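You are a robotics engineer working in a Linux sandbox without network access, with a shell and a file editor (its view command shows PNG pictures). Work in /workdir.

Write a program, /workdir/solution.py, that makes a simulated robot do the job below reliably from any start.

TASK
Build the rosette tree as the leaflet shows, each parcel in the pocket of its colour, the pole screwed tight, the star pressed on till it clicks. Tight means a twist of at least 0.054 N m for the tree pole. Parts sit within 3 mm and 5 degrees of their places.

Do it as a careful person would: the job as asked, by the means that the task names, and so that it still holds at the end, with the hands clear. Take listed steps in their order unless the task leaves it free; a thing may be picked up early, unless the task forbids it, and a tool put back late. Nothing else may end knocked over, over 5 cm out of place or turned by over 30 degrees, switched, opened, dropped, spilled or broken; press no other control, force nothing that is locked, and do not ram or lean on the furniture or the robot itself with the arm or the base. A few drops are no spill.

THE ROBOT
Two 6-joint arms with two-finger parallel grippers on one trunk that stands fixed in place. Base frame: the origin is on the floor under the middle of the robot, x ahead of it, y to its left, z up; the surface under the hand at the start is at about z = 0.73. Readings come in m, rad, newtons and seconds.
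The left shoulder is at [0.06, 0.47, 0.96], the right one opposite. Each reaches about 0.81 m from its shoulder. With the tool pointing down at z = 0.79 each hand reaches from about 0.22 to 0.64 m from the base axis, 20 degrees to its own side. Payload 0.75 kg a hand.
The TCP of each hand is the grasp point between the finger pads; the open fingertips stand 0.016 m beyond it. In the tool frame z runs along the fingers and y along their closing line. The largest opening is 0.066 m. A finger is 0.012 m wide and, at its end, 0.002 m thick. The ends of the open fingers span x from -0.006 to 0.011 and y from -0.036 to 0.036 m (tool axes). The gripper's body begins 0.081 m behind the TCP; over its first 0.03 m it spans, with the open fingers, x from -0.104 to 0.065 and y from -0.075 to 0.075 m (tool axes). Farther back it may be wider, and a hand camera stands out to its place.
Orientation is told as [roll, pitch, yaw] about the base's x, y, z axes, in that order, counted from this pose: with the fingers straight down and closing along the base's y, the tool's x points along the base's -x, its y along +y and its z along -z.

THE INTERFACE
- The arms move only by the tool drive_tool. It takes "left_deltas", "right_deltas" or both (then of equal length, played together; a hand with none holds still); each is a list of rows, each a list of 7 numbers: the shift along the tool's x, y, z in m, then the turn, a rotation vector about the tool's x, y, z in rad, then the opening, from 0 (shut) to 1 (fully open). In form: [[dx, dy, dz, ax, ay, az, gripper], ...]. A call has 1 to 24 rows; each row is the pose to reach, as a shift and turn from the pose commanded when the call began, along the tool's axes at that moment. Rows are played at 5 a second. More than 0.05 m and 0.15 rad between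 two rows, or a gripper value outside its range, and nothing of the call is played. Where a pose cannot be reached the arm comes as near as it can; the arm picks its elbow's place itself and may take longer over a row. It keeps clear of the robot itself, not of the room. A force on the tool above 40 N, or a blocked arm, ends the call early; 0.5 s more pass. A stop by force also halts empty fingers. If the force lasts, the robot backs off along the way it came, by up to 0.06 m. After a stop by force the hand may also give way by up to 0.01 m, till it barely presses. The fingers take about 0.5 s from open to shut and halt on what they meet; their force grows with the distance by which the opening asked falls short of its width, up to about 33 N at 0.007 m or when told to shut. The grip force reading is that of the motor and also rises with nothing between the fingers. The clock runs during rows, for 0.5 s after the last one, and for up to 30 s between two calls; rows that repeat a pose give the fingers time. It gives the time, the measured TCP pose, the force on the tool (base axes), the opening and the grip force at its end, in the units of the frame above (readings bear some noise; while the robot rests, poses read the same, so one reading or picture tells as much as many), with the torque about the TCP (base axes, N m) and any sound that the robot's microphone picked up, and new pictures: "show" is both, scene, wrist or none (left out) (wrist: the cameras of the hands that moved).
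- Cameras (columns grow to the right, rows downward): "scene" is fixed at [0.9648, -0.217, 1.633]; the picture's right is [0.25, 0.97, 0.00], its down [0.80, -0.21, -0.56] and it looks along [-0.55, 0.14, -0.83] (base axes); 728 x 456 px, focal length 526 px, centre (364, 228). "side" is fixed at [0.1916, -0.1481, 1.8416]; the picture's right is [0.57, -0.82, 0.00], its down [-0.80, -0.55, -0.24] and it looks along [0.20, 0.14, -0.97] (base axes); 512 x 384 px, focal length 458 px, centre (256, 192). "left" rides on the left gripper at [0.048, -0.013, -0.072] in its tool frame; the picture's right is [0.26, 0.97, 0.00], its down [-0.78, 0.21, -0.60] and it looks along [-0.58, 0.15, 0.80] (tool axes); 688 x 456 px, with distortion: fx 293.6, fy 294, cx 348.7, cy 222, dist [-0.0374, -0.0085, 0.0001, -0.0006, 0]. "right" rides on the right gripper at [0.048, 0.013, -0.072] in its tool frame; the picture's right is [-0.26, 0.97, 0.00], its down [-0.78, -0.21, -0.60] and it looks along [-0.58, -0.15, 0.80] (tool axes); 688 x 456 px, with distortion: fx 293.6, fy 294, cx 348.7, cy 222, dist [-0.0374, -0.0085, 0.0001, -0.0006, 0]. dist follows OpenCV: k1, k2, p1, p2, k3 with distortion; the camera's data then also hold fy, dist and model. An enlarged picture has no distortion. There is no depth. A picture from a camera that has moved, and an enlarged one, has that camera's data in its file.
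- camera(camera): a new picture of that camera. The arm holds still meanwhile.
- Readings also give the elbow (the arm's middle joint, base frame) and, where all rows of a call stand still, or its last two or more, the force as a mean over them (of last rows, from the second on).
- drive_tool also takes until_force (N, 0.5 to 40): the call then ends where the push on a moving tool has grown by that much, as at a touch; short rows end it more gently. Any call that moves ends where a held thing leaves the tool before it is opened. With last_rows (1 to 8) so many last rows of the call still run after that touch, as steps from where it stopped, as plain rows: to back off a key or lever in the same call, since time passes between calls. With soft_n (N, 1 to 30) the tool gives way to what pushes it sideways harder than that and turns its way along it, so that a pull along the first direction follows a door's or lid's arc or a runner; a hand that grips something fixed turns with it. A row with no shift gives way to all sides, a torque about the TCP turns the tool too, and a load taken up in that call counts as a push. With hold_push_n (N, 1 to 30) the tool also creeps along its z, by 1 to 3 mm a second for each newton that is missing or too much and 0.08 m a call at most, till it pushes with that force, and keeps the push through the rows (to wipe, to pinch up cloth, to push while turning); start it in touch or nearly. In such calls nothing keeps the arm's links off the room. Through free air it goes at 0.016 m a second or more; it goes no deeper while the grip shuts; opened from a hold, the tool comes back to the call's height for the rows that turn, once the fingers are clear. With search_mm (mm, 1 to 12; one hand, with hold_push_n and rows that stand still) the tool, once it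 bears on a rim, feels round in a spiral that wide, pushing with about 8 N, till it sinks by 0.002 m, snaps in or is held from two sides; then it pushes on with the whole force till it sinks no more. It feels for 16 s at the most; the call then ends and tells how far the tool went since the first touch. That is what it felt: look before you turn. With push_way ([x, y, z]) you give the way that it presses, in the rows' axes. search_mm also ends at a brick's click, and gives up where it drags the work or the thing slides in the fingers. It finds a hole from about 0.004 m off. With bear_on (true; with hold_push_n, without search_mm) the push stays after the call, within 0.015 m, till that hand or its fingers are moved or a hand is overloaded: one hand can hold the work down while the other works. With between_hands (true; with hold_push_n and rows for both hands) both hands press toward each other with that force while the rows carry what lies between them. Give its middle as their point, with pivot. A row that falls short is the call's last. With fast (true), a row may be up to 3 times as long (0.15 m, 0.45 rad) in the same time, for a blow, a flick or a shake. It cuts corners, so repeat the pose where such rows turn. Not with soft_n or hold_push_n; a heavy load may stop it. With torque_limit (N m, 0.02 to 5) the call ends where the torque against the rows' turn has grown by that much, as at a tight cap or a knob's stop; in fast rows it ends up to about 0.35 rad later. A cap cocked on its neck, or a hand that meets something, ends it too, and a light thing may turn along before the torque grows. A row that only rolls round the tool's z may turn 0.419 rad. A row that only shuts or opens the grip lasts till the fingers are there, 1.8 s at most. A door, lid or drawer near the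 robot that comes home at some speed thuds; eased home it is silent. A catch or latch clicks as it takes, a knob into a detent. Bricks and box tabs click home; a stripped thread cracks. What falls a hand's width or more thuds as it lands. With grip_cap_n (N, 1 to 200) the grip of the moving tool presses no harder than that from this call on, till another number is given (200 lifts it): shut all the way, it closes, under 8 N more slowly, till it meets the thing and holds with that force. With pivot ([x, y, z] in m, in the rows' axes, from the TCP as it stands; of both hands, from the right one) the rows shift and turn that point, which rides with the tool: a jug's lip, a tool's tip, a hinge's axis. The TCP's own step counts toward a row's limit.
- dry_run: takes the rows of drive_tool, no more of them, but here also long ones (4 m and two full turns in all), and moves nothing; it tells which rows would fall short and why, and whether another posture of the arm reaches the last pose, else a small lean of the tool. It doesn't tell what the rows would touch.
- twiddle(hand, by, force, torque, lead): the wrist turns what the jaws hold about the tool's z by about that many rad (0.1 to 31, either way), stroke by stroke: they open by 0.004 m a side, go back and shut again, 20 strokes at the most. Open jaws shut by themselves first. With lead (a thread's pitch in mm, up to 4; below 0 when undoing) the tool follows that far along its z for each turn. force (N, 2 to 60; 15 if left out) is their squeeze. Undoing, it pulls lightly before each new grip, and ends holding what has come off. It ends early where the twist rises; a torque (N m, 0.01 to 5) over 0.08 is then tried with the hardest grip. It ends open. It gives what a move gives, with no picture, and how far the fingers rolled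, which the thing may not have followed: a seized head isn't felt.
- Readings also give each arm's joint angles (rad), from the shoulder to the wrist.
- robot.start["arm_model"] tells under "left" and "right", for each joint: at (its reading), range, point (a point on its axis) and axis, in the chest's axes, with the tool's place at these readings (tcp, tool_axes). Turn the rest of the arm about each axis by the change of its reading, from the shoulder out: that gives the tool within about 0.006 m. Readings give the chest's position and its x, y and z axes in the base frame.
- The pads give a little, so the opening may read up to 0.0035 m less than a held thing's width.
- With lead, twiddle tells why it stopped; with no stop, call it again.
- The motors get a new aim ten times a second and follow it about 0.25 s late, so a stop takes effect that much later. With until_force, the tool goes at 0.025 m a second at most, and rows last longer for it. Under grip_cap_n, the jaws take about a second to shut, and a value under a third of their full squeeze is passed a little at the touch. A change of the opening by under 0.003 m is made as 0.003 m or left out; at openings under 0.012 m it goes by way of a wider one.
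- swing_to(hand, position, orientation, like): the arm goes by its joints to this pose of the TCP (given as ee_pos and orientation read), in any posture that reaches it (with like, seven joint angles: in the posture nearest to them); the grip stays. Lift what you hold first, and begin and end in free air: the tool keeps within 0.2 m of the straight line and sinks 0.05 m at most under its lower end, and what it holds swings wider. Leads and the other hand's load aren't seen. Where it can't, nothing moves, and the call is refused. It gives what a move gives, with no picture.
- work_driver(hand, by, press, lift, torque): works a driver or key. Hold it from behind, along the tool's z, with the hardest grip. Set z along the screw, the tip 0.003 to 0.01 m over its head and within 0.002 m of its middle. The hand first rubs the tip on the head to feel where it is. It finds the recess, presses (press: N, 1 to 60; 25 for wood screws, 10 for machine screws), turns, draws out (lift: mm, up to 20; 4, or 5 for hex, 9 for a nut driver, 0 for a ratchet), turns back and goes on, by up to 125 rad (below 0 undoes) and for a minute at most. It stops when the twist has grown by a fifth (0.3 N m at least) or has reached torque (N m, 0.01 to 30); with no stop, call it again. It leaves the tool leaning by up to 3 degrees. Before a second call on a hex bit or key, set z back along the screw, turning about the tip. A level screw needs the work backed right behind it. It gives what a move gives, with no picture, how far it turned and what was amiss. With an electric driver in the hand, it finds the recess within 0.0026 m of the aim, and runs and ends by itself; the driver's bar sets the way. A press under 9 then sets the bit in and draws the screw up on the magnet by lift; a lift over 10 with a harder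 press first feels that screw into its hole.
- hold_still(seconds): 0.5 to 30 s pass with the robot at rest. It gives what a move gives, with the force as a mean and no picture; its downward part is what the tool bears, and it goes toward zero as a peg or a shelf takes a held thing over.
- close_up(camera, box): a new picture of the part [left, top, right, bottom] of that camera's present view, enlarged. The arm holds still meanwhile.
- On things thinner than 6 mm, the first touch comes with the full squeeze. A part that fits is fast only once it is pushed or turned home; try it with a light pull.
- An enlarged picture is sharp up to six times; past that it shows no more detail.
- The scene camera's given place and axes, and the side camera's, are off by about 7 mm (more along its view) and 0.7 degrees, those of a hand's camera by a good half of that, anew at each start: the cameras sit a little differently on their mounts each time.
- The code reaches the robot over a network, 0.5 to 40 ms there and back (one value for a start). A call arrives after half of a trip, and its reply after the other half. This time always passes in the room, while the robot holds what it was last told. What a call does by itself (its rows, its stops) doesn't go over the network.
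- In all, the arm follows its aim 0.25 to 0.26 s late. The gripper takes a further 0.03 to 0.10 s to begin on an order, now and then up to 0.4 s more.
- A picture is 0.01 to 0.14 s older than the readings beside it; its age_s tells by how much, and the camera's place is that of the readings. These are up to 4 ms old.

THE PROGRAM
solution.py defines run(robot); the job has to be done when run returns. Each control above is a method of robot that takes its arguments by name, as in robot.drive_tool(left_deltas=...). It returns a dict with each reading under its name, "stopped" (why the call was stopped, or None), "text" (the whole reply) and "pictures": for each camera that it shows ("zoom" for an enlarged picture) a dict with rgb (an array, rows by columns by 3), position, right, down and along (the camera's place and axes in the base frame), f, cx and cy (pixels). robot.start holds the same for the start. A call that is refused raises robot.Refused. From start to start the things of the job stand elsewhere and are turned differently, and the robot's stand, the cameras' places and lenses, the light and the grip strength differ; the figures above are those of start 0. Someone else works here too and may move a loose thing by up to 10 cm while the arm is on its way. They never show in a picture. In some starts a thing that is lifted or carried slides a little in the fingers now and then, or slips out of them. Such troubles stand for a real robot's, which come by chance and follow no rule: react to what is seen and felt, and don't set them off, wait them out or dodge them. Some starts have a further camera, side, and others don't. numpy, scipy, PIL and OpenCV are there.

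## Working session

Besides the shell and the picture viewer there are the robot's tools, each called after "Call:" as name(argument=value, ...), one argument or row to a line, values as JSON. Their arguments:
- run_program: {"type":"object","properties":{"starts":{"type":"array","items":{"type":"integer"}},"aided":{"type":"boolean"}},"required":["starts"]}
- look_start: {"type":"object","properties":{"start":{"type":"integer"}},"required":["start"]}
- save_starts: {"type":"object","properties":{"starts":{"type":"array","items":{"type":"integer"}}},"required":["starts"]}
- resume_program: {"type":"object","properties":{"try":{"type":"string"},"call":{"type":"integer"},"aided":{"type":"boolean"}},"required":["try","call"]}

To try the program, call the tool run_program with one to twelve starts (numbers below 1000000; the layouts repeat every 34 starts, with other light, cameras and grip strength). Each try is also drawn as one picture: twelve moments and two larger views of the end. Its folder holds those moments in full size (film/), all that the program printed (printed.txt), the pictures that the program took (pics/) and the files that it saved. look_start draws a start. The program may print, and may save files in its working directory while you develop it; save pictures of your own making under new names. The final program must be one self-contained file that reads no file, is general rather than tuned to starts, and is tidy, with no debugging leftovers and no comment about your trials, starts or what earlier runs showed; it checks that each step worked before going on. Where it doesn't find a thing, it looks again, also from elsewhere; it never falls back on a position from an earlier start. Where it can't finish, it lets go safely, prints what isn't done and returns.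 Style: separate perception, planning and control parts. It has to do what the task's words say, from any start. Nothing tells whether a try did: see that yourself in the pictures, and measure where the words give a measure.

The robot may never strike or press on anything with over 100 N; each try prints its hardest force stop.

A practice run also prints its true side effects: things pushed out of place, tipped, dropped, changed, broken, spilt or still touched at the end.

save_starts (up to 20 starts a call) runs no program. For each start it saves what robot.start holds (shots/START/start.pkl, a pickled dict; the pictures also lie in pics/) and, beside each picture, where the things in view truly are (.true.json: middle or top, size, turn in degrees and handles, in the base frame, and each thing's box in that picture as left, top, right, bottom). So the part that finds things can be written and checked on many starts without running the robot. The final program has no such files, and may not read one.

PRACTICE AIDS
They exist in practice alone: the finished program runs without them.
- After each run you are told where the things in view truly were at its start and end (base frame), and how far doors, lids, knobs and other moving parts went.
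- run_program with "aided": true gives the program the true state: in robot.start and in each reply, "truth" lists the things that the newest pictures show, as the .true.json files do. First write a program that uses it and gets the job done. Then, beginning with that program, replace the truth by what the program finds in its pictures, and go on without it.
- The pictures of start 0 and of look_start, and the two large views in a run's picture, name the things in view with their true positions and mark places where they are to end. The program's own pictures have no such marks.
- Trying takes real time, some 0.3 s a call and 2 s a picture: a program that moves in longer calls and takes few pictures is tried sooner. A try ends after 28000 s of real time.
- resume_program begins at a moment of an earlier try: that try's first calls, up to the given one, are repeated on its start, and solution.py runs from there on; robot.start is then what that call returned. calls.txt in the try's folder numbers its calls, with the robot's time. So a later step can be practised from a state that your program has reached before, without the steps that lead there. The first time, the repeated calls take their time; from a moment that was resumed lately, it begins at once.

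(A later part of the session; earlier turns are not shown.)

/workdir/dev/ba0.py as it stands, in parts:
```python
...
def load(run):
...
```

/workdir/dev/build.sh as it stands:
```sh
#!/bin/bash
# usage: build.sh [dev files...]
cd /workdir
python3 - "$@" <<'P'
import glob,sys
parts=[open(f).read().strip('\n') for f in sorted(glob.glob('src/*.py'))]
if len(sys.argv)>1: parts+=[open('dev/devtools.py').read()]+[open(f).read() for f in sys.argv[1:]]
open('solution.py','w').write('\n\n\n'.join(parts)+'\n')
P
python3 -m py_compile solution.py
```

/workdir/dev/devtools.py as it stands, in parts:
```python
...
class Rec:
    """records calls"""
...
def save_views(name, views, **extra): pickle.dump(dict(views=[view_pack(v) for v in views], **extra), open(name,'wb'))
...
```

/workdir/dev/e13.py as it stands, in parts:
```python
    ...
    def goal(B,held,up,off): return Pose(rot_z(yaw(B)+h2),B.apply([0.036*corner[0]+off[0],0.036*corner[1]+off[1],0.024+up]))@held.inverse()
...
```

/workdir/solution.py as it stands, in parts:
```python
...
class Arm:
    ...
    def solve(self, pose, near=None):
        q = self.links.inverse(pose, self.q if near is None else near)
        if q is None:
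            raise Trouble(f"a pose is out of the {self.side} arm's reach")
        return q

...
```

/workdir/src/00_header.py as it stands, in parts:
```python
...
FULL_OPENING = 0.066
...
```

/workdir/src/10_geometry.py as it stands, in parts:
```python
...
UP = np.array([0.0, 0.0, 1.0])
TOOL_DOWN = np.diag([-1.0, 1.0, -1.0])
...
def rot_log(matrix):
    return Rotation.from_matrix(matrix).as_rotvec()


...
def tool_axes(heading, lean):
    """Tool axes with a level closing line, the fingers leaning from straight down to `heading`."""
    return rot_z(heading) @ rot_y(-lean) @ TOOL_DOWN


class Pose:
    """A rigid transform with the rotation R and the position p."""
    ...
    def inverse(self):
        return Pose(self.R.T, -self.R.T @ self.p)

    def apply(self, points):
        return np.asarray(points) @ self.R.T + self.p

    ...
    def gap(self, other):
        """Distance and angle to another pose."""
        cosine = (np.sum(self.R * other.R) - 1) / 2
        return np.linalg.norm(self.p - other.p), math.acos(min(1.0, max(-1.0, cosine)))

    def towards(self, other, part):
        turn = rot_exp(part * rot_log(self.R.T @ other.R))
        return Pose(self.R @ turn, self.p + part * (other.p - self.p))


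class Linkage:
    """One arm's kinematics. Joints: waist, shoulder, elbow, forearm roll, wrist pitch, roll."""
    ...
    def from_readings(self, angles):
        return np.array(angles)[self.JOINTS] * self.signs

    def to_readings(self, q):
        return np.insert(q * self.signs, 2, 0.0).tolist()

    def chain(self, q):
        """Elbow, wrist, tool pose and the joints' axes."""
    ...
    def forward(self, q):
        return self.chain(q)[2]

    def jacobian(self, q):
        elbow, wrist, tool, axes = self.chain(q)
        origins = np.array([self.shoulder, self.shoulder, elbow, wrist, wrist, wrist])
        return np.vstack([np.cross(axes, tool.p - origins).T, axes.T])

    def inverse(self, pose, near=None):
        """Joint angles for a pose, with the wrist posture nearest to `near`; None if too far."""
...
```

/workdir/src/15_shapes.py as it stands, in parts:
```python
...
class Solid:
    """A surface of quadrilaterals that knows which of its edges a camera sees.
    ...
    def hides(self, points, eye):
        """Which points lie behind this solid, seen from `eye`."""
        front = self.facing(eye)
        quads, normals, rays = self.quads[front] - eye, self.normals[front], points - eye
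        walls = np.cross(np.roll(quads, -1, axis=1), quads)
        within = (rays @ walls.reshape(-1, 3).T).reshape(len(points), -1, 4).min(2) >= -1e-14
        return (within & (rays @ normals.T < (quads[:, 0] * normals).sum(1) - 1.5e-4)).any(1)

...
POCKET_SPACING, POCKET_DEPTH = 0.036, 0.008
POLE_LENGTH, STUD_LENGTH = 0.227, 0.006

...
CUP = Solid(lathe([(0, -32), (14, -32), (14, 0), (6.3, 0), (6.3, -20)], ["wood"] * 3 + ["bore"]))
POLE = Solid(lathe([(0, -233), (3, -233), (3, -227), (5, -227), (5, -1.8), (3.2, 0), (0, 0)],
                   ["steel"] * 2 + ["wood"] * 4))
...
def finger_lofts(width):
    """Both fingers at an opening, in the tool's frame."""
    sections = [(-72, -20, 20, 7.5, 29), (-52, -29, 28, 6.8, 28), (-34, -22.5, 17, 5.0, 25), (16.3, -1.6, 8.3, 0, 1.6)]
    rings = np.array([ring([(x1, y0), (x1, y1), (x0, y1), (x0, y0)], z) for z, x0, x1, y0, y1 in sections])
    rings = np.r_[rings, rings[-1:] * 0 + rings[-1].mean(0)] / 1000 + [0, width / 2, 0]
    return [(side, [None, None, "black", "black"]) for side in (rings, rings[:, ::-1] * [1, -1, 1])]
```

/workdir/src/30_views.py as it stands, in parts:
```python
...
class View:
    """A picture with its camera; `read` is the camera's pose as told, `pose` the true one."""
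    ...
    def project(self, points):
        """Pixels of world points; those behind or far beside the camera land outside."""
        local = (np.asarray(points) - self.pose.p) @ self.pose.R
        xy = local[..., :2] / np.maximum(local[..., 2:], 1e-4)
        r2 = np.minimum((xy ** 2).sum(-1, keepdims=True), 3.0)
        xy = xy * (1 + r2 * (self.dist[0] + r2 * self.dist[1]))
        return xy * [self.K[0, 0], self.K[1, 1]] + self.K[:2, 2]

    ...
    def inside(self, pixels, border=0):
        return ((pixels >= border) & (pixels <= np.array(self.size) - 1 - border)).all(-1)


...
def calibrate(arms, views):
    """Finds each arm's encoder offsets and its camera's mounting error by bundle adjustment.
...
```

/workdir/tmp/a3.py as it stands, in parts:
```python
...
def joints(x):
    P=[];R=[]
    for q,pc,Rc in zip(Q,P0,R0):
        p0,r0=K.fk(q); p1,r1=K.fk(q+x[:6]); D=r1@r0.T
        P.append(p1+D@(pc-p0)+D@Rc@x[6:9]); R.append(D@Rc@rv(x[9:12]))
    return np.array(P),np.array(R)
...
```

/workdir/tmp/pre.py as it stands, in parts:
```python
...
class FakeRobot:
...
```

```bash
cd /workdir && ls runs && for f in e5 e6 e7 e9; do echo "## $f"; cat dev/$f.py; done | cut -c1-330
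```

```text
002_start5
003_start5
004_start0
004_start5
004_start8
005_start5
006_start5
007_start5
008_start5
009_start5
010_start5
011_start5
012_start5
013_start5
014_start5
015_start5
016_start5
017_start5
018_start5
019_start5
020_start5
021_start5
022_start5
023_start5
024_start5
025_start5
026_start5
027_start5
028_start5
## e5
def run(robot):
    robot=Rec(robot)
    A={s:Arm(robot,s) for s in('left','right')}
    for a in A.values(): a.swing(a.solve(Pose(tool_axes(0,0.3),[0.25,0.5*(1 if a.side=='left' else -1),1.1]),np.zeros(6)))
    a=A['right']; a.offsets=np.array([-0.0071,0.0086,-0.005,-0.0236,0.0393,0.0443])
    def rep(n): print(n,((a.motor-a.aim_joints)*1e3).round(1),a.q.round(2))
    rep('swing')
    def shot(name,X,heading,lean,back,up=0.0):
        R=tool_axes(heading,lean); X=np.array(X)
        d=R@unit(np.array([-0.048,-0.013,0.072]))
        g=Pose(R,X-back*d+[0,0,up]); hi=Pose(R,[min(g.p[0],0.42),g.p[1],max(0.9,g.p[2])])
        a.follow([a.solve(hi,np.zeros(6))]); rep(name+' hi'); a.line(g); rep(name); print(a.reply['text'][-300:]); a.line(hi); rep('up')
    shot('bead',[0.302,-0.008,0.744],1.0,0.0,0.07)
    shot('bead2',[0.302,-0.008,0.744],1.0,0.6,0.07,0.02)
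    shot('star',[0.29,-0.16,0.748],0.9,-0.2,0.07)
    t=a.reply['t']; a.swing(a.q); rep('swing'); print(a.reply['t']-t)
    for k in range(3): a.swing(a.q+[0.01,0.01,0,0,0,0]); rep('swing')
    shot('star',[0.29,-0.16,0.748],0.9,-0.2,0.07)
## e6
def run(robot):
    global ARMS
    robot=Rec(robot); l,r=ARMS=arms5(robot)
    l.swing(park(l)); r.swing(park(r))
    def dry(p,R):
        step=r.aim.inverse()@Pose(R,p)
        t=robot.dry_run(right_deltas=[[*step.p.tolist(),*rot_log(step.R).tolist(),1.0]])['text']; return t[:200]
    r.swing(r.solve(Pose(tool_axes(np.pi/2,0),[0.35,-0.1,0.80])))
    print(dry([0.1,-0.1,0.80],tool_axes(np.pi/2,0)))
    r.swing(r.solve(Pose(tool_axes(np.pi/2,0),[0.35,-0.1,0.95])))
    r.swing(r.solve(Pose(tool_axes(np.pi/2,0),[0.12,-0.1,0.95])))
    print(dry([0.12,-0.1,0.75],tool_axes(np.pi/2,0)))
    r.swing(r.solve(Pose(tool_axes(0.5,1.0),[0.45,-0.25,0.95])))
    l.swing(l.solve(Pose(tool_axes(-1.0,0.7),[0.37,0.10,0.87])))
    P=np.array([0.5565,-0.169,0.86]); h=0.55; lean=1.4
    r.opening=0.5
    r.follow([r.solve(at(P-0.05*level(h),h,lean))]); rep(r,'pre')
    zoom_at(r,P,0.05,'pole_pre')
    r.line(at(P,h,lean)); print(r.settle(at(P,h,lean))); rep(r,'at')
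    zoom_at(r,P,0.03,'pole_at')
    r.grip(0,rows=8,grip_cap_n=15); rep(r,'gripped')
    zoom_at(r,P,0.03,'pole_grip')
    r.line(at(P+[0,0,0.045],h,lean),pace=0.3); rep(r,'lifted')
    zoom_at(r,P+[0,0,0.045],0.03,'pole_lift')
    zoom_at(l,P+[0,0,-0.06],0.03,'pole_lift_l')
    H=np.array([0.4734,-0.0634,0.758]); T=H+[0,0,0.118+0.02]
    r.line(at([P[0],P[1],0.93],h,lean)); r.line(at([H[0],H[1],0.93],0.75,lean)); r.line(at(T,0.75,lean)); print(r.settle(at(T,0.75,lean))); rep(r,'over')
    r.relax()
    zoom_at(l,H+[0,0,0.02],0.02,'over_l'); zoom_at(l,H+[0,0,0.13],0.14,'over_l_wide'); zoom_at(r,H+[0,0,0.02],0.02,'over_r'); SHOTS.append(r.look()); NAMES.append('wide_r')
    done()
## e7
def run(robot):
    robot,l,r=resumed(robot)
    H=np.array([0.4716,-0.0655,0.7598]); T=H+[0.0,0,0.118]; G=np.array([0.0035,0,0.008])
    t=robot.close_up(camera='left',box=[300,60,420,140]).get('truth'); print(str(t)[:1500])
    r.line(at(T,0,1.4,G))
    for gz in (-0.015,-0.006,0.0,0.004,0.007,0.010,0.013):
        G=np.array([0.0035,0,gz])
        r.grip(0.02,rows=3); r.line(at(T+[0,0,0.06],0.75,1.4,G)); r.line(at(T+[0,0,0.05],0.75,1.4,G)); r.settle(at(T+[0,0,0.05],0.75,1.4,G),0.001,tries=3)
        r.grip(0,rows=5,grip_cap_n=200); print('gz',gz,'w',r.width,r.reply['right_grasp_force'],end=' | ')
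        for dz in(0.02,0.0,-0.02):
            try: r.line(at(T+[0,0,dz],0.75,1.4,G),rest=3,learn=False,pace=0.2)
            except Trouble: print('stop',odd(r)); r.swing(r.q); break
            P=r.pose.inverse().apply(np.r_[T[:2],r.pose.p[2]])
            print(round(((r.pose.apply(G)-T)[2]-0.05)*1e3,1),r.force[2],r.width,round(P[2]*1e3,1),end=' | ')
        print(); r.relax()
    done()
## e9
LEAN=0.925
S_UP=[.01,.01,.004,.03,.03,.001]
def fit_at(a,solid,X,half,name,spread=S_UP,radius=0.006,R=None):
    z=zoom_at(a,X,half,name); f=Fit(solid,[z],Pose(R,X),spread)
    if radius: f.search(radius,0.001)
    f.refine(); print(name,(f.pose.p*1e3).round(1),np.degrees(f.pose.R[:2,2]).round(1),round(f.support,2)); return f
def go(a,pose,**kw): a.follow([a.solve(pose)],**kw)
def thread(a,name,solid,X,height,down,heading,h2,seat,H,TOP,cap,guide=True,there=False):
    X=np.array(X); o=l if a is r else r
    g=at(X-[0,0,down],heading,LEAN)
    if not there:
        a.opening=0.038/FULL_OPENING
        go(a,at(X+[0,0,0.22]-0.04*level(heading),heading,LEAN)); a.line(at(X+[0,0,0.05]-0.01*level(heading),heading,LEAN),rest=2); a.relax()
        f=fit_at(a,solid,X,0.03,name+'_pre',spread=[.01,.01,.001,.03,.03,.001]); X=f.pose.p
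        g=at(X-[0,0,down],heading,LEAN); a.line(g.shifted([0,0,0.02])); a.line(g,pace=0.5); print('settle',round(a.settle(g,0.0008,tries=4)*1e3,1),a.q.round(2))
    a.grip(0.028,rows=3)
    a.grip(0,rows=6,grip_cap_n=cap); print('grip',a.width,a.reply[a.side+'_grasp_force'])
    held=a.pose.inverse()@Pose(None,X)
    a.line(g.shifted([0,0,0.06]),rest=2); a.relax(); print('w',a.width)
    P=a.pose@held
    f=fit_at(a,solid,P.p,0.03,name+'_held',spread=[.003,.003,.003,.1,.1,.001],radius=0,R=P.R); print('moved in hand',((f.pose.p-P.p)*1e3).round(1)); 
    over=at(np.r_[TOP[:2],TOP[2]+height+0.006-down],h2,LEAN)
    a.line(Pose(g.R,np.r_[g.p[:2],over.p[2]+0.02])); a.line(over.shifted([0,0,0.02])); a.line(over,pace=0.5); print('settle',round(a.settle(over,0.0007,tries=5)*1e3,1),a.q.round(2),a.force,a.width)
    zoom_at(a,TOP+[0,0,0.012],0.03,name+'_over')
    for dz in (0.005,0.012,0.019,0.028,0.04):
        w=over.shifted([0,0,-dz]); a.line(w,pace=0.15,learn=False); e=a.pose.p-w.p; print(' in',dz,(e*1e3).round(1),a.force,a.width)
        if e[2]>0.005: raise Trouble('jam')
    zoom_at(a,TOP,0.03,name+'_in')
    if guide:
        end=at(np.r_[H[:2],seat+height+0.012-down],h2,LEAN)
        for k in (1,2,3,4):
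            w=a.pose.towards(end,1/(5-k)); w=Pose(end.R,np.r_[end.p[:2],w.p[2]]); a.line(w,pace=0.5); e=a.pose.p-w.p; print(' down',(e*1e3).round(1),a.force,a.width)
            if e[2]>0.006: raise Trouble('jam')
        zoom_at(a,a.pose.p,0.05,name+'_down')
    a.grip(0.036,rows=4); print(odd(a))
    a.line(a.pose.shifted(-0.05*level(h2)+[0,0,0.02])); a.relax(); zoom_at(a,np.r_[H[:2],seat+height],0.04,name+'_end')
    a.line(a.pose.shifted(-0.03*level(h2)+[0,0,1.0-a.pose.p[2]]))
def run(robot):
    global l,r
    robot,l,r=resumed(robot)
    H=np.array([0.4716,-0.0655,0.7598]); TOP=np.array([0.4721,-0.0646,0.9897])
    try:
        thread(l,'giant',rosette_solid('green',136),[0.536,0.1958,0.7623],0.016,0.0015,-0.9,-1.2,H[2]+0.05,H,TOP,1,there=True)
        thread(l,'bead',BEAD,[0.367,0.09,0.749],0.01,-0.0005,-1.2,-1.2,H[2]+0.066,H,TOP,8)
        thread(l,'med',rosette_solid('green',93),[0.442,0.085,0.760],0.016,0.0015,-1.2,-1.2,H[2]+0.076,H,TOP,1,guide=False)
    except Trouble as e: print(e); zoom_at(l,l.pose.p,0.04,'trouble')
    done()
```

```bash
cd /workdir && for r in 008 009 010 011 012 013; do echo "## $r"; head -c 1500 runs/${r}_start5/printed.txt; done; cat dev/plot.py
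```

```text
## 008
right hand would fall short: row 1 (row 1: the arm would meet the robot's body; short by 0.136 m and 0.017 rad; no clear posture reaches the last pose from here)
right hand would fall short: row 1 (row 1: the arm would meet the robot's body; short by 0.104 m and 0.017 rad; no clear posture reaches the last pose from here)
pre res [-5.  3. 14.  0.  7. -4.] q [ 0.54  0.58  2.19 -0.01 -1.02  0.  ] w 0.033 F [-7.  -5.4  7.5] 0.1 []
0.0004867549833461581
at res [ 3.  6. 11.  6.  7. -2.] q [ 0.54  0.66  1.98 -0.01 -0.89  0.  ] w 0.033 F [-9.3 -5.1  8.1] 0.0 []
gripped res [ 3.  8.  9.  2.  2. -1.] q [ 0.54  0.66  1.97 -0.01 -0.9   0.  ] w 0.0089 F [-6.6 -2.4  6.9] 16.5 []
lifted res [ 1. 45. -2. -1. -4.  1.] q [ 0.54  0.53  1.99 -0.01 -0.79  0.01] w 0.0089 F [ 9.5  6.6 -9.5] 16.4 []
0.001494286073161206
over res [-1.  6. 11. -2. 10. -1.] q [ 0.79  0.55  2.    0.05 -0.81 -0.03] w 0.0089 F [-6.7 -8.5  6.1] 16.2 []
## 009
['stopped', 'text', 't', 'left_ee_pos', 'left_orientation', 'left_force', 'left_ft_torque', 'left_grip_width', 'left_grasp_force', 'left_joint angles', 'left_elbow', 'right_ee_pos', 'right_orientation', 'right_force', 'right_ft_torque', 'right_grip_width', 'right_grasp_force', 'right_joint angles', 'right_elbow', 'chest position', 'chest axes', 'taken', 'pictures', 'arm_model']
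start res [-0. 24.  3.  0.  2. -1.] q [ 0.79  0.55  2.    0.05 -0.81 -0.03] w 0.0089 F [ 1.6  0.6 -0.1] 16.6 []
0.0004020065251661081
hover [-0.3 -0.2  4.3] [-1.6 -3.2 -0.1] [-0.26, 0.28, 0.05] []
down0 [-0.4 -0.   2.2] [-3.9 -4.   6.9] [-0.2, 0.29, -0.07] []
down-0.003 [-0.   0.3  2.2] [-8.  -7.2  9.4] [-0.08, 0.05, -0.1] []
down-0.006 [0.6 0.6 2. ] [-5.6 -6.6  9.8] [-0.21, 0.12, 0.0] []
ccw [-1.2  1.4  1.9] [-10.8  -4.3   7.2] [-0.18, 0.01, -0.24] []
cw0 [-0.2  2.   2.2] [ 9.5  5.2 -9.9] [0.22, -0.16, 0.15] []
cw1 [-0.3  0.7  2. ] [-4.2 -8.4  6.9] [-0.08, 0.25, 0.13] []
cw2 [-0.5 -0.1  1.8] [ -4.1 -11.7   6.2] [0.02, 0.15, 0.24] []
## 010
## 011
## 012
0.0003699691063659238
hover [-0.2  0.3  2.1] [ 2.1  2.1 -0.7] [-0.07, 0.11, 0.03] []
down-0.002 [ 0.8 -1.   1.3] [-2.6 -3.2  5. ] [0.05, -0.15, 0.03] []
down-0.005 [-0.1 -0.5 -4.3] [-5.4 -5.   6.5] [-0.16, 0.3, -0.04] []
ccw [-0.6 -0.5 -4.5] [-10.5  -5.3   6. ] [0.02, 0.02, -0.16] []
cw0 [ 0.1 -0.5 -4.6] [ 9.   4.6 -9.5] [0.15, -0.14, 0.14] []
cw1 [-0.1 -0.9 -4.4] [-3.5 -5.5  6.2] [-0.14, 0.23, 0.1] []
cw2 [ 0.3 -1.6 -4.8] [-3.5 -9.1  7.6] [-0.05, 0.19, 0.17] []
cw3 [ 0.  -1.7 -4.5] [ -3.2 -11.6   7. ] [0.03, 0.12, 0.27] []
## 013
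s0 [ 0.7 -1.5  0.1] 0.0089 15.3 []
s1 [ 0.9 -1.5  0.2] 0.0089 13.9 []
s2 [ 1.1 -1.4 -0.9] 0.0086 14.0 []
s3 [ 0.7 -1.3 -2.8] 0.0089 15.0 []
s4 [ 0.6 -1.  -1.4] 0.0089 14.4 []
s5 [ 1.5 -1.1  1.2] 0.0089 14.3 []
s6 [ 0.8 -1.1  1.2] 0.0089 9.4 []
s7 [ 1.2 -1.4  1.9] 0.0089 12.0 []
s8 [ 0.7 -1.1 -0.3] 0.0089 14.0 []
s9 [ 0.8 -0.9 -1.7] 0.0089 13.9 []
s10 [ 0.8 -0.5  0.1] 0.0092 9.8 []
s11 [ 0.3 -0.7 -1.5] 0.0089 12.0 []
s12 [ 0.1 -0.8 -0.5] 0.0089 11.9 []
s13 [-0.9 -0.5 -1.3] 0.0089 14.1 []
end [-3.   1.  -2.9] 0.0218 0.0 []
import cv2,numpy as np
COL=[(200,0,0),(0,0,220),(0,150,0),(0,140,200),(150,0,150),(100,100,100)]
def plot(series,w=750,h=240,title=''):
    im=np.full((h,w,3),255,np.uint8)
    series=[(np.arange(len(s)),np.array(s,float)) if not isinstance(s,tuple) else (np.array(s[0],float),np.array(s[1],float)) for s in series]
    x0=min(s[0].min() for s in series);x1=max(s[0].max() for s in series);y0=min(np.nanmin(s[1]) for s in series);y1=max(np.nanmax(s[1]) for s in series)+1e-12
    X=lambda x:(50+(x-x0)/(x1-x0+1e-12)*(w-60)); Y=lambda y:(h-15-(y-y0)/(y1-y0)*(h-30))
    for v in np.linspace(y0,y1,5): cv2.line(im,(50,int(Y(v))),(w,int(Y(v))),(225,)*3); cv2.putText(im,'%.4g'%v,(0,int(Y(v))+4),0,0.38,(0,0,0))
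    for v in np.linspace(x0,x1,6): cv2.putText(im,'%.4g'%v,(int(X(v))-15,h-2),0,0.38,(0,0,0))
    for k,(x,y) in enumerate(series):
        ok=np.isfinite(y); P=np.c_[X(x[ok]),Y(y[ok])].astype(np.int32); cv2.polylines(im,[P],False,COL[k%6],1,cv2.LINE_AA)
        for p in P: cv2.circle(im,tuple(p.tolist()),1,COL[k%6],-1)
    cv2.putText(im,title,(60,12),0,0.45,(0,0,0)); return im
def grid(ims,cols,path='/workdir/tmp/a.png',size=None):
    if size: ims=[cv2.resize(i,size,interpolation=cv2.INTER_AREA) for i in ims]
    h=max(i.shape[0] for i in ims); w=max(i.shape[1] for i in ims)
    ims=[cv2.copyMakeBorder(i,0,h-i.shape[0],0,w-i.shape[1],cv2.BORDER_CONSTANT) for i in ims]
    while len(ims)%cols: ims.append(ims[0]*0)
    cv2.imwrite(path,np.vstack([np.hstack(ims[k:k+cols]) for k in range(0,len(ims),cols)]))
```

```bash
cd /workdir && cat > src/20_control.py <<'P'
# =============================================================================================
# Control
# =============================================================================================

class Trouble(Exception):
    """A step did not go as planned."""


class Arm:
    """Moves one arm to true poses, making up for its encoder offsets, sag and friction.

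    `motor` holds the joint angles as the motors read them, `q` the true ones.
    """

    ROW_SHIFT, ROW_TURN, ROW_JOINT = 0.04, 0.13, 0.2
    AT_REST = np.array([3, 3, 3, 8, 8, 8]) * 1e-4
    STIFFNESS = np.array([58, 300, 380, 60, 60, 20])

    def __init__(self, robot, side):
        self.robot, self.side = robot, side
        self.links = Linkage(robot.start["arm_model"][side], robot.start["chest position"])
        self.offsets, self.lens_error = np.zeros(6), Pose()
        self.learned_lag = {1: np.zeros(6), -1: np.zeros(6)}
        self.opening, self.sounds = FULL_OPENING, []
        self.note(robot.start)
        self.aim, self.aim_joints = self.links.forward(self.motor), self.motor.copy()
        self.lens = View(robot.start["pictures"][side], side)
        self.mount = self.aim.inverse() @ self.lens.read

    # ----- readings

    def note(self, reply):
        """Takes over the readings of a reply; the fine TCP reading refines the coarse joints."""
        def read(name):
            return reply[f"{self.side}_{name}"]
        coarse = self.links.from_readings(read("joint angles"))
        model = self.links.forward(coarse)
        axes = Rotation.from_euler("xyz", read("orientation")).as_matrix() @ TOOL_DOWN
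        miss = np.r_[read("ee_pos") - model.p, rot_log(axes @ model.R.T)]
        weights = 1 / np.array([1e-4] * 3 + [1.2e-3] * 3)
        J = self.links.jacobian(coarse) * weights[:, None]
        self.motor = coarse + np.linalg.solve(J.T @ J + np.eye(6) / 7e-4 ** 2, J.T @ (miss * weights))
        self.width, self.force = read("grip_width"), np.array(read("force"))
        self.sounds += [line for line in reply["text"].splitlines() if line.startswith("heard")]
        self.reply = reply

    @property
    def q(self):
        return self.motor + self.offsets

    @property
    def pose(self):
        return self.links.forward(self.q)

    def lag(self, q, way):
        """How far each joint stands from its command while it turns in the direction `way`."""
        _, _, tool, axes = self.links.chain(q)
        upper, fore = math.sin(q[1] + 0.2), math.sin(q[1] + q[2])
        _, hand, _, roll, pitch, _ = axes @ np.cross(UP, tool.R[:, 2])
        rising = np.array([-3.2, -3.3 + 8 * upper + 1.1 * fore + 3.5 * hand, -4.5 + 4.2 * fore + 1.7 * hand,
                           -3.5 + 4.9 * roll - 1.1 * abs(roll), -4.5 + 4.9 * pitch - 1.1 * abs(pitch), -4.5])
        falling = np.array([2.4, 5.6 + 28.8 * upper + 21.5 * fore + 4.9 * hand, 14 * fore - 1.9 * hand,
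                            4.5 + 4.9 * roll + 1.1 * abs(roll), 2.8 + 4.9 * pitch + 1.1 * abs(pitch), 3.0])
        return ((rising / 1000 + self.learned_lag[1]) * (1 + way)
                + (falling / 1000 + self.learned_lag[-1]) * (1 - way)) / 2

    # ----- moves

    def play(self, commands, **options):
        """Plays motor commands, one a row, in as few calls as the row limits allow."""
        rows, last = [], self.aim
        for command in commands:
            pose = self.links.forward(command)
            shift, turn = last.gap(pose)
            parts = int(max(shift / 0.049, turn / 0.147)) + 1
            rows += [last.towards(pose, k / parts) for k in range(1, parts)] + [pose]
            last = pose
        for first in range(0, len(rows), 24):
            batch, back = rows[first:first + 24], self.aim.inverse()
            deltas = [[*step.p, *rot_log(step.R), self.opening / FULL_OPENING] for step in (back @ row for row in batch)]
            self.note(self.robot.drive_tool(**{f"{self.side}_deltas": np.array(deltas).tolist()}, **options))
            self.aim, stop = batch[-1], self.reply["stopped"]
            if stop or "out of reach" in self.reply["text"]:
                self.swing(self.q)
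                raise Trouble(f"the {self.side} arm did not get there: {stop or 'out of reach'}")
        self.aim_joints = np.array(commands[-1])

    def swing(self, q):
        """Goes by the joints to true angles; the command is known exactly after it."""
        command = q - self.offsets - self.lag(q, np.clip((q - self.q) / 0.01, -1, 1))
        pose = self.links.forward(command)
        angles = Rotation.from_matrix(pose.R @ TOOL_DOWN).as_euler("xyz")
        try:
            self.note(self.robot.swing_to(hand=self.side, position=pose.p.tolist(), orientation=angles.tolist(),
                                          like=self.links.to_readings(command)))
        except self.robot.Refused as refusal:
            raise Trouble(f"the {self.side} arm cannot swing there: {refusal}") from None
        self.aim, self.aim_joints = pose, command

    def follow(self, path, pace=1.0, rest=1, **options):
        """Goes through true joint waypoints, leading each joint by its friction."""
        points = [self.q]
        for target in path:
            start = points[-1]
            probes = [self.links.forward(start + (target - start) * k / 4) for k in range(5)]
            shift, turn = 4 * np.max([a.gap(b) for a, b in zip(probes, probes[1:])], axis=0)
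            size = max(shift / self.ROW_SHIFT, turn / self.ROW_TURN, np.abs(target - start).max() / self.ROW_JOINT)
            count = int(size / pace) + 1
            points += [start + (target - start) * k / count for k in range(1, count + 1)]
        commands = [q - self.offsets - self.lag(q, np.clip((q - before) / self.AT_REST / 2, -1, 1))
                    for before, q in zip(points, points[1:])]
        self.play(commands + commands[-1:] * rest, **options)

    def through(self, poses, **options):
        path = [self.q]
        for pose in poses:
            path.append(self.links.inverse(pose, path[-1]))
            if path[-1] is None:
                raise Trouble(f"a pose is out of the {self.side} arm's reach")
        self.follow(path[1:], **options)

    def line(self, goal, **options):
        """Goes straight to a pose."""
        start = self.pose
        shift, turn = start.gap(goal)
        count = int(max(shift / 0.02, turn / 0.1)) + 1
        self.through([start.towards(goal, k / count) for k in range(1, count + 1)], **options)

    def nudge(self, goal, free=True):
        """One short step to a pose near by; in free air it also learns the joints' lag."""
        now, scale = self.pose, np.array([1, 1, 1, 0.06, 0.06, 0.06])
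        miss = np.r_[goal.p - now.p, rot_log(goal.R @ now.R.T)]
        J = self.links.jacobian(self.q) * scale[:, None]
        step = np.linalg.solve(J.T @ J + 0.012 ** 2 * np.eye(6), J.T @ (miss * scale))
        way = np.sign(step) * (np.abs(step) > self.AT_REST)
        target = self.motor + step * np.abs(way)
        self.play([target - self.lag(self.q, way)] * 2)
        for sense, learned in self.learned_lag.items():
            learned[:3] += (0.5 * free * np.clip(self.motor - target, -0.008, 0.008) * (way == sense))[:3]
        return self.pose.p - goal.p

    def relax(self):
        """Takes the strain out of the joints, so that they do not creep."""
        self.play([self.motor - self.lag(self.q, 0)])

    def grip(self, opening, rows=3, **options):
        """Sets the fingers' opening, in metres, and waits for them."""
        self.opening = opening
        self.play([self.aim_joints] * rows, **options)

    # ----- the hand's camera

    def true_camera(self, view):
        """Where the camera truly was when it took a picture."""
        mount = self.links.forward(view.motor).inverse() @ view.read
        return self.links.forward(view.motor + self.offsets) @ self.lens_error @ mount

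    def camera_at(self, tool):
        """The hand's camera as it stands, or would stand, with the tool at a pose."""
        self.lens.pose = tool @ self.lens_error @ self.mount
        return self.lens

    def look(self, point=None, radius=None):
        """Takes a picture, enlarged to a radius round a point if those are given."""
        if point is None:
            reply = self.robot.camera(camera=self.side)
        else:
            lens = self.camera_at(self.pose)
            size = np.array(lens.size)
            zoom = np.clip(size[1] / 2 / lens.K[0, 0] * np.linalg.norm(point - lens.pose.p) / radius, 1, 6)
            corner = np.clip(lens.project(point) - size / zoom / 2, 0, size - size / zoom)
            reply = self.robot.close_up(camera=self.side, box=np.r_[corner, corner + size / zoom].astype(int).tolist())
        self.note(reply)
        view = View(reply["pictures"][self.side if point is None else "zoom"], self.side)
        view.motor, view.tool, view.width = self.motor, self.pose, self.width
        view.pose = self.true_camera(view)
        view.screens = [(Solid(*finger_lofts(self.width + 0.001)), view.tool)]
        return view
P
sed -i 's/POLE_LENGTH, STUD_LENGTH = 0.227, 0.006/POLE_LENGTH, STUD_LENGTH = 0.230, 0.0065/; s/(0, -233), (3, -233), (3, -227), (5, -227)/(0, -236.5), (3, -236.5), (3, -230), (5, -230)/' src/15_shapes.py
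sed -i 's/    return \[(side, \[None, None, "black", "black"\]) for side in (rings, rings\[:, ::-1\] \* \[1, -1, 1\])\]/    return [(side + [0, 0.001, 0], [None, None, "black", "black"]) for side in (rings, rings[:, ::-1] * [1, -1, 1])]/' src/15_shapes.py; tail -3 src/15_shapes.py
cat > tmp/cov.py <<'P'
exec(open('tmp/pre.py').read())
R=FakeRobot(0); print(R.start.keys(), R.start['pictures']['left'].keys())
A={s:Arm(R,s) for s in('left','right')}
CAL=[((0.30,0.42,1.02),0.0,-0.25),((0.42,0.42,0.98),0.5,0.0),((0.42,0.30,0.92),1.1,0.3),((0.33,0.22,0.98),0.2,-0.2),((0.40,0.12,0.90),0.9,0.6),((0.36,0.05,0.95),0.1,0.15),((0.28,0.0,0.93),0.9,0.1),((0.40,0.2,1.02),0.2,0.8),((0.35,0.25,0.87),0.6,0.2),
 ((0.5,0.2,1.06),0.3,0.1),((0.54,0.42,1.03),0.1,0.0),((0.25,0.3,0.98),0.0,-0.3),((0.22,0.5,0.98),0,-0.3)]
xs=np.arange(0.2,0.8,0.03); ys=np.arange(0.6,-0.63,-0.03); P=np.array([[x,y,0.745] for x in xs for y in ys]); n=np.zeros(len(P),int)
F=Solid(*finger_lofts(0.066))
for a in A.values():
    s=1 if a.side=='left' else -1
    for p,h,l in CAL:
        T=Pose(tool_axes(-s*h,l),np.array(p)*[1,s,1]); q=a.links.inverse(T,np.zeros(6))
        if s==1: print(p,None if q is None else q.round(2))
        v=a.camera_at(T); d=P-v.pose.p; b=T.inverse()
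        n+=v.inside(v.project(P),10)&~F.hides(b.apply(P),b.apply(v.pose.p))&(np.linalg.norm(d,axis=1)<0.5)&(-d[:,2]/np.linalg.norm(d,axis=1)>np.cos(0.8))
for x,r in zip(xs[::-1],n.reshape(len(xs),-1)[::-1]): print('%.2f'%x,' '.join('%2d'%k for k in r))
P
python3 tmp/cov.py
```

```text
    rings = np.array([ring([(x1, y0), (x1, y1), (x0, y1), (x0, y0)], z) for z, x0, x1, y0, y1 in sections])
    rings = np.r_[rings, rings[-1:] * 0 + rings[-1].mean(0)] / 1000 + [0, width / 2, 0]
    return [(side + [0, 0.001, 0], [None, None, "black", "black"]) for side in (rings, rings[:, ::-1] * [1, -1, 1])]
dict_keys(['stopped', 'text', 't', 'left_ee_pos', 'left_orientation', 'left_force', 'left_ft_torque', 'left_grip_width', 'left_grasp_force', 'left_joint angles', 'left_elbow', 'right_ee_pos', 'right_orientation', 'right_force', 'right_ft_torque', 'right_grip_width', 'right_grasp_force', 'right_joint angles', 'right_elbow', 'chest position', 'chest axes', 'pictures', 'arm_model']) dict_keys(['position', 'right', 'down', 'along', 'f', 'cx', 'cy', 'fy', 'dist', 'model', 'age_s', 'rgb'])
(0.3, 0.42, 1.02) [-0.17 -0.2   1.95 -0.04  1.64 -0.17]
(0.42, 0.42, 0.98) [-0.14  0.05  1.78  0.    1.31  0.36]
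(0.42, 0.3, 0.92) [-0.34  0.1   1.96 -0.27  0.88  0.91]
(0.33, 0.22, 0.98) [-0.7   0.17  1.63 -0.09  1.51 -0.48]
(0.4, 0.12, 0.9) [-0.77  0.24  1.94 -0.2   0.37  0.3 ]
(0.36, 0.05, 0.95) [-1.    0.52  1.2   0.12  1.33 -0.92]
(0.28, 0.0, 0.93) [-1.14  0.54  1.23  0.03  1.28 -0.25]
(0.4, 0.2, 1.02) [-0.88 -0.09  2.02  0.78  0.7  -1.16]
(0.35, 0.25, 0.87) [-0.65  0.1   2.14  0.02  0.7  -0.07]
(0.5, 0.2, 1.06) [-0.56  0.54  0.78  0.03  1.72 -0.26]
(0.54, 0.42, 1.03) [-0.1   0.45  1.04  0.    1.65 -0.  ]
(0.25, 0.3, 0.98) [-0.6  -0.14  2.03 -0.17  1.5  -0.57]
(0.22, 0.5, 0.98) [ 0.14 -0.41  2.28  0.04  1.57  0.13]
0.80  0  1  1  1  1  1  1  1  1  1  1  1  0  0  0  0  0  0  0  0  0  0  0  0  0  0  0  0  0  1  1  1  1  1  1  1  1  1  1  1  0
0.77  1  1  1  1  1  1  1  1  1  1  1  0  0  0  0  0  0  0  0  0  0  0  0  0  0  0  0  0  0  1  1  1  1  1  1  1  1  1  1  1  0
0.74  0  1  1  1  1  1  1  1  1  1  2  1  1  1  1  1  1  1  0  0  0  0  0  1  1  1  1  1  1  1  2  1  1  1  1  1  1  1  1  1  0
0.71  0  1  1  1  1  1  1  1  2  2  1  1  1  1  1  1  1  1  1  1  0  1  1  1  1  1  1  1  1  1  2  2  2  1  1  1  1  1  1  1  0
0.68  0  1  1  1  2  2  3  3  3  2  1  1  1  1  1  2  2  1  1  0  0  1  1  1  2  2  1  1  1  1  1  2  2  3  3  2  2  1  1  1  0
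0.65  1  1  1  1  2  3  3  3  3  3  2  2  2  2  2  2  2  1  1  0  0  0  1  1  2  2  2  2  2  2  2  3  3  3  3  3  2  1  1  1  1
0.62  2  2  1  1  2  3  4  4  3  3  3  3  3  3  2  2  2  2  2  2  2  2  2  2  2  2  2  2  3  3  3  3  3  4  4  3  2  1  1  2  2
0.59  2  2  3  2  4  4  5  5  5  6  7  6  4  4  3  3  3  3  2  2  2  2  2  3  3  3  3  4  4  7  7  6  5  5  5  5  4  2  3  2  2
0.56  3  3  3  3  4  4  5  6  6  6  6  5  5  4  3  3  4  5  4  4  4  5  4  5  4  3  3  5  5  6  6  6  6  5  5  4  4  3  3  3  3
0.53  3  3  3  4  4  4  4  6  7  7  7  6  5  6  7  5  4  5  5  4  4  4  4  5  4  5  6  6  6  6  7  7  7  6  4  4  4  4  3  3  3
0.50  4  4  4  5  5  6  6  6  6  6  6  4  4  4  5  4  4  5  3  4  4  4  4  5  4  4  5  5  4  5  6  6  6  6  6  6  5  5  4  4  4
0.47  4  4  4  3  4  4  4  4  3  6  4  4  5  5  4  5  5  6  5  5  2  5  6  6  5  5  4  5  5  4  6  6  4  4  4  4  4  3  3  4  4
0.44  3  3  3  4  5  5  4  5  4  5  5  6  6  6  7  5  5  5  5  5  3  5  5  5  5  5  7  6  6  6  5  5  4  5  4  5  5  3  3  3  3
0.41  3  3  3  4  5  5  6  6  4  5  4  6  6  8  7  8  7  5  4  5  6  5  4  5  6  8  8  8  6  6  4  5  4  6  6  5  5  4  3  3  1
0.38  1  2  2  3  4  5  6  5  5  4  5  5  6  7  9  8  7  6  4  4  6  4  5  6  7  8  9  7  6  5  5  5  5  6  6  5  3  3  2  2  1
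0.35  1  2  2  3  3  4  4  3  3  4  5  6  6  7  7  8  8  6  5  5  6  5  5  6  8  8  7  7  6  6  5  5  3  4  4  4  3  3  2  2  1
0.32  2  2  2  3  3  4  4  3  3  3  4  4  6  6  7  6  5  6  5  5  6  5  4  6  4  6  7  6  5  4  4  3  3  3  4  3  3  3  2  2  2
0.29  3  3  2  3  3  3  4  3  3  3  3  3  4  3  4  5  5  6  6  5  6  5  5  6  5  5  3  3  4  3  4  3  3  3  4  3  3  3  3  3  3
0.26  3  3  3  4  4  4  3  3  3  4  4  4  4  4  4  4  4  5  5  4  6  4  4  6  4  3  3  4  4  4  4  4  3  3  4  4  4  4  3  3  3
0.23  3  3  3  4  4  4  4  4  4  4  4  3  3  2  3  2  2  2  2  2  2  2  2  2  2  2  2  2  3  3  4  4  4  4  4  4  4  4  3  3  3
0.20  3  3  3  3  3  3  3  3  3  2  2  2  2  3  3  2  2  2  2  1  2  2  2  2  2  2  2  3  2  2  2  2  3  3  3  3  3  3  3  3  3
```

```bash
cd /workdir && cat > dev/s1.py <<'P'
CAL=[((0.30,0.42,1.02),0.0,-0.25),((0.42,0.54,0.98),-0.2,0.0),((0.54,0.42,1.06),0.1,0.0),((0.42,0.42,0.98),0.5,0.0),((0.42,0.30,0.92),1.1,0.3),((0.35,0.25,0.87),0.6,0.2),((0.23,0.3,0.98),0.0,-0.3),((0.33,0.22,0.98),0.2,-0.2),((0.28,0.0,0.93),0.9,0.1),((0.36,0.05,0.95),0.1,0.15),((0.40,0.12,0.90),0.9,0.6),((0.40,0.2,1.02),0.2,0.8),
 ((0.5,0.2,1.07),0.3,0.1),((0.52,0.08,1.07),0.7,0.3),((0.58,0.32,1.07),0.4,0.15)]
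def park(a):
    s=1 if a.side=='left' else -1
    return a.links.inverse(Pose(tool_axes(0,0.3),[0.25,0.5*s,1.1]))
def run(robot):
    robot=Rec(robot); t0=time.time()
    A={s:Arm(robot,s) for s in('left','right')}; views=[]
    for a in A.values(): a.swing(park(a))
    for a in A.values():
        s=1 if a.side=='left' else -1
        for p,h,l in CAL:
            a.swing(a.links.inverse(Pose(tool_axes(-s*h,l),np.array(p)*[1,s,1]))); m=a.motor; views.append(a.look()); views[-1].age=a.reply['pictures'][a.side]['age_s']; views[-1].drift=a.motor-m
        a.swing(park(a))
    t1=time.time(); pts,m=calibrate(A,views); print(len(pts),round(m,3),round(t1-t0),round(time.time()-t1),np.abs([v.drift for v in views]).max().round(4))
    save_views('cal.pkl',views,pts=pts,cal={s:np.r_[a.offsets,a.lens_error.p,rot_log(a.lens_error.R)] for s,a in A.items()})
P
dev/build.sh dev/s1.py; python3 - <<'P'
exec(open('tmp/pre.py').read()); exec(open('dev/s1.py').read())
for i in range(20):
    a=Arm(FakeRobot(i),'left')
    if i<1: print([a.links.inverse(Pose(tool_axes(-h,l),p)) is not None for p,h,l in CAL], a.links.shoulder)
    print(i,a.links.shoulder.round(3),end=' ')
P
```

```text
[True, True, True, True, True, True, True, True, True, True, True, True, True, False, True] [0.06 0.47 0.96]
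0 [0.06 0.47 0.96] 1 [0.06 0.47 0.96] 2 [0.06 0.47 0.96] 3 [0.06 0.47 0.96] 4 [0.06 0.47 0.96] 5 [0.06 0.47 0.96] 6 [0.06 0.47 0.96] 7 [0.06 0.47 0.96] 8 [0.06 0.47 0.96] 9 [0.06 0.47 0.96] 10 [0.06 0.47 0.96] 11 [0.06 0.47 0.96] 12 [0.06 0.47 0.96] 13 [0.06 0.47 0.96] 14 [0.06 0.47 0.96] 15 [0.06 0.47 0.96] 16 [0.06 0.47 0.96] 17 [0.06 0.47 0.96] 18 [0.06 0.47 0.96] 19 [0.06 0.47 0.96] 
```

Call:
run_program(
  starts=[0,1],
)

```text
start 0: the program crashed; ended at 5 s after 4 calls; force stops 0; side effects: none; picture: runs/029_start0/film.png
truly, at the start (base frame, m): red toy parcel middle [0.318, -0.072, 0.751], turned -155.0 degrees; blue toy parcel middle [0.427, -0.046, 0.751], turned -165.0 degrees; red toy parcel middle [0.321, -0.022, 0.751], turned -6.0 degrees; blue toy parcel middle [0.343, -0.232, 0.751], turned 9.0 degrees; tree trunk middle [0.616, 0.114, 0.764], turned 150.0 degrees; giant green rosette middle [0.578, 0.24, 0.751], turned 95.0 degrees; red spacer bead middle [0.413, 0.221, 0.744], turned 21.0 degrees; huge cream rosette middle [0.611, -0.36, 0.751], turned 88.0 degrees; red spacer bead middle [0.328, 0.241, 0.744], turned -9.0 degrees; large green rosette middle [0.492, -0.217, 0.75], turned -90.0 degrees; red spacer bead middle [0.337, 0.279, 0.744], turned -85.0 degrees; medium cream rosette middle [0.428, 0.086, 0.75], turned 88.0 degrees; red spacer bead middle [0.412, -0.005, 0.744], turned -90.0 degrees; small green rosette middle [0.464, -0.419, 0.747], turned 159.0 degrees; red spacer bead middle [0.386, -0.063, 0.744], turned 180.0 degrees; little cream rosette middle [0.445, 0.31, 0.745], turned -69.0 degrees
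truly, at the end (base frame, m): red toy parcel middle [0.318, -0.072, 0.751], turned -155.0 degrees; blue toy parcel middle [0.427, -0.046, 0.751], turned -165.0 degrees; red toy parcel middle [0.321, -0.022, 0.751], turned -6.0 degrees; blue toy parcel middle [0.343, -0.232, 0.751], turned 9.0 degrees; tree trunk middle [0.616, 0.114, 0.764], turned 150.0 degrees; giant green rosette middle [0.578, 0.24, 0.751], turned 95.0 degrees; red spacer bead middle [0.413, 0.221, 0.744], turned 21.0 degrees; huge cream rosette middle [0.611, -0.36, 0.751], turned 88.0 degrees; red spacer bead middle [0.328, 0.241, 0.744], turned -9.0 degrees; large green rosette middle [0.492, -0.217, 0.75], turned -90.0 degrees; red spacer bead middle [0.337, 0.279, 0.744], turned -85.0 degrees; medium cream rosette middle [0.428, 0.086, 0.75], turned 88.0 degrees; red spacer bead middle [0.412, -0.005, 0.744], turned -90.0 degrees; small green rosette middle [0.464, -0.419, 0.747], turned 159.0 degrees; red spacer bead middle [0.386, -0.063, 0.744], turned 180.0 degrees; little cream rosette middle [0.445, 0.31, 0.745], turned -69.0 degrees
Traceback (most recent call last):
  File "solution.py", line 768, in run
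    a.swing(a.links.inverse(Pose(tool_axes(-s*h,l),np.array(p)*[1,s,1]))); m=a.motor; views.append(a.look()); views[-1].age=a.reply['pictures'][a.side]['age_s']; views[-1].drift=a.motor-m
                                                                                                   ~~~~~~^^
  File "solution.py", line 461, in look
    self.note(reply)
    ~~~~~~~~~^^^^^^^
  File "solution.py", line 324, in note
    coarse = self.links.from_readings(read("joint angles"))
                                      ~~~~^^^^^^^^^^^^^^^^
  File "solution.py", line 323, in read
    return reply[f"{self.side}_{name}"]
           ~~~~~^^^^^^^^^^^^^^^^^^^^^^^
KeyError: 'left_joint angles'

start 1: the program crashed; ended at 5 s after 4 calls; force stops 0; side effects: none; picture: runs/029_start1/film.png
truly, at the start (base frame, m): red toy parcel middle [0.565, -0.138, 0.751], turned 140.0 degrees; blue toy parcel middle [0.38, -0.04, 0.751], turned 21.0 degrees; red toy parcel middle [0.561, -0.069, 0.751], turned -109.0 degrees; blue toy parcel middle [0.269, -0.233, 0.751], turned -56.0 degrees; tree trunk middle [0.576, 0.016, 0.764], turned 20.0 degrees; giant green rosette middle [0.525, 0.226, 0.751], turned -2.0 degrees; red spacer bead middle [0.263, 0.142, 0.744], turned 93.0 degrees; huge cream rosette middle [0.497, -0.458, 0.751], turned -18.0 degrees; red spacer bead middle [0.381, 0.114, 0.744], turned -124.0 degrees; large green rosette middle [0.442, -0.267, 0.75], turned -90.0 degrees; red spacer bead middle [0.354, 0.158, 0.744], turned -21.0 degrees; medium cream rosette middle [0.442, 0.04, 0.75], turned -90.0 degrees; red spacer bead middle [0.283, -0.119, 0.744], turned -120.0 degrees; small green rosette middle [0.277, -0.437, 0.75], turned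 -110.0 degrees; red spacer bead middle [0.331, -0.037, 0.744], turned -118.0 degrees; little cream rosette middle [0.387, 0.317, 0.74], turned -56.0 degrees
truly, at the end (base frame, m): red toy parcel middle [0.565, -0.138, 0.751], turned 140.0 degrees; blue toy parcel middle [0.38, -0.04, 0.751], turned 21.0 degrees; red toy parcel middle [0.561, -0.069, 0.751], turned -109.0 degrees; blue toy parcel middle [0.269, -0.233, 0.751], turned -56.0 degrees; tree trunk middle [0.576, 0.016, 0.764], turned 20.0 degrees; giant green rosette middle [0.525, 0.226, 0.751], turned -2.0 degrees; red spacer bead middle [0.263, 0.142, 0.744], turned 93.0 degrees; huge cream rosette middle [0.497, -0.458, 0.751], turned -18.0 degrees; red spacer bead middle [0.381, 0.114, 0.744], turned -124.0 degrees; large green rosette middle [0.442, -0.267, 0.75], turned -90.0 degrees; red spacer bead middle [0.354, 0.158, 0.744], turned -21.0 degrees; medium cream rosette middle [0.442, 0.04, 0.75], turned -90.0 degrees; red spacer bead middle [0.283, -0.119, 0.744], turned -120.0 degrees; small green rosette middle [0.277, -0.437, 0.75], turned -110.0 degrees; red spacer bead middle [0.331, -0.037, 0.744], turned -118.0 degrees; little cream rosette middle [0.387, 0.317, 0.74], turned -56.0 degrees
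Traceback (most recent call last):
  File "solution.py", line 768, in run
    a.swing(a.links.inverse(Pose(tool_axes(-s*h,l),np.array(p)*[1,s,1]))); m=a.motor; views.append(a.look()); views[-1].age=a.reply['pictures'][a.side]['age_s']; views[-1].drift=a.motor-m
                                                                                                   ~~~~~~^^
  File "solution.py", line 461, in look
    self.note(reply)
    ~~~~~~~~~^^^^^^^
  File "solution.py", line 324, in note
    coarse = self.links.from_readings(read("joint angles"))
                                      ~~~~^^^^^^^^^^^^^^^^
  File "solution.py", line 323, in read
    return reply[f"{self.side}_{name}"]
           ~~~~~^^^^^^^^^^^^^^^^^^^^^^^
KeyError: 'left_joint angles'
```

```bash
cd /workdir && python3 - <<'P'
s=open('src/20_control.py').read()
s=s.replace("        self.note(reply)\n        view = View(reply","        view = View(reply")
open('src/20_control.py','w').write(s)
s=open('dev/s1.py').read()
s=s.replace("((0.52,0.08,1.07),0.7,0.3)","((0.5,0.1,1.07),0.7,0.4)").replace(" views[-1].age=a.reply['pictures'][a.side]['age_s']; views[-1].drift=a.motor-m"," views[-1].drift=(a.links.forward(m)@a.mount).gap(views[-1].read)")
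open('dev/s1.py','w').write(s)
P
dev/build.sh dev/s1.py; python3 - <<'P'
exec(open('tmp/pre.py').read()); exec(open('dev/s1.py').read())
a=Arm(FakeRobot(0),'left'); print([a.links.inverse(Pose(tool_axes(-h,l),p)) is not None for p,h,l in CAL])
T=json.load(open(glob.glob('shots/0/pics/*scene*.true.json')[0])); print(str(T)[:600])
P
```

```text
[True, True, True, True, True, True, True, True, True, True, True, True, True, True, True]
{'time_s': 0.0, 'things': [{'name': 'red toy parcel', 'centre': [0.318, -0.072, 0.751], 'size': [0.026, 0.026, 0.024], 'yaw': -155.0, 'tilt': 0, 'foot_top_z': [0.739, 0.763], 'box': [341, 197, 359, 217]}, {'name': 'blue toy parcel', 'centre': [0.427, -0.046, 0.751], 'size': [0.026, 0.026, 0.024], 'yaw': -165.0, 'tilt': 0, 'foot_top_z': [0.739, 0.763], 'box': [367, 236, 385, 257]}, {'name': 'red toy parcel', 'centre': [0.321, -0.022, 0.751], 'size': [0.026, 0.026, 0.024], 'yaw': -6.0, 'tilt': 0, 'foot_top_z': [0.739, 0.763], 'box': [366, 195, 381, 212]}, {'name': 'blue toy parcel', 'centre': [0
```

```bash
cd /workdir && cat >> tmp/pre.py <<'P'
def truth(i):
    out={}
    for f in glob.glob(f'/workdir/shots/{i}/pics/*.true.json'):
        for t in json.load(open(f))['things']: out[t['name'],tuple(t['centre'])]=t
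    return list(out.values())
P
python3 - <<'P'
exec(open('tmp/pre.py').read())
for i in range(20):
    T=truth(i); print(i,len(T),[(t['name'].replace(' rosette','').replace('red spacer ',''),t['centre'][:2],t['tilt']) for t in T if t['tilt']>3 or t['centre'][0]>0.64 or (t['foot_top_z'][0]<0.735 and 'bead' not in t['name'])])
P
```

```text
0 16 [('small green', [0.464, -0.419], 10), ('little cream', [0.445, 0.31], 9)]
1 16 [('huge cream', [0.497, -0.458], 8), ('little cream', [0.387, 0.317], 0)]
2 16 [('bead', [0.473, 0.343], 33)]
3 16 [('giant green', [0.589, 0.347], 7), ('bead', [0.292, 0.214], 47), ('little cream', [0.418, 0.354], 11)]
4 16 []
5 16 [('huge cream', [0.571, -0.416], 7)]
6 16 [('little cream', [0.459, 0.214], 9)]
7 16 [('bead', [0.429, 0.144], 31), ('huge cream', [0.609, -0.564], 8), ('small green', [0.424, -0.566], 11)]
8 16 [('bead', [0.47, 0.341], 41), ('huge cream', [0.585, -0.364], 8)]
9 16 [('huge cream', [0.518, -0.436], 6), ('small green', [0.383, -0.42], 10)]
10 16 [('huge cream', [0.53, -0.415], 8)]
11 16 [('medium cream', [0.438, 0.375], 6), ('small green', [0.424, -0.371], 10)]
12 16 [('huge cream', [0.622, -0.462], 8)]
13 16 []
14 16 []
15 16 [('little cream', [0.444, 0.293], 14)]
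16 16 [('huge cream', [0.547, -0.411], 8), ('bead', [0.241, -0.013], 40)]
17 16 [('huge cream', [0.642, -0.44], 0), ('little cream', [0.342, 0.28], 0)]
18 16 [('giant green', [0.718, 0.347], 0), ('small green', [0.491, -0.336], 8), ('little cream', [0.433, 0.446], 0)]
19 16 [('little cream', [0.47, 0.355], 10)]
```

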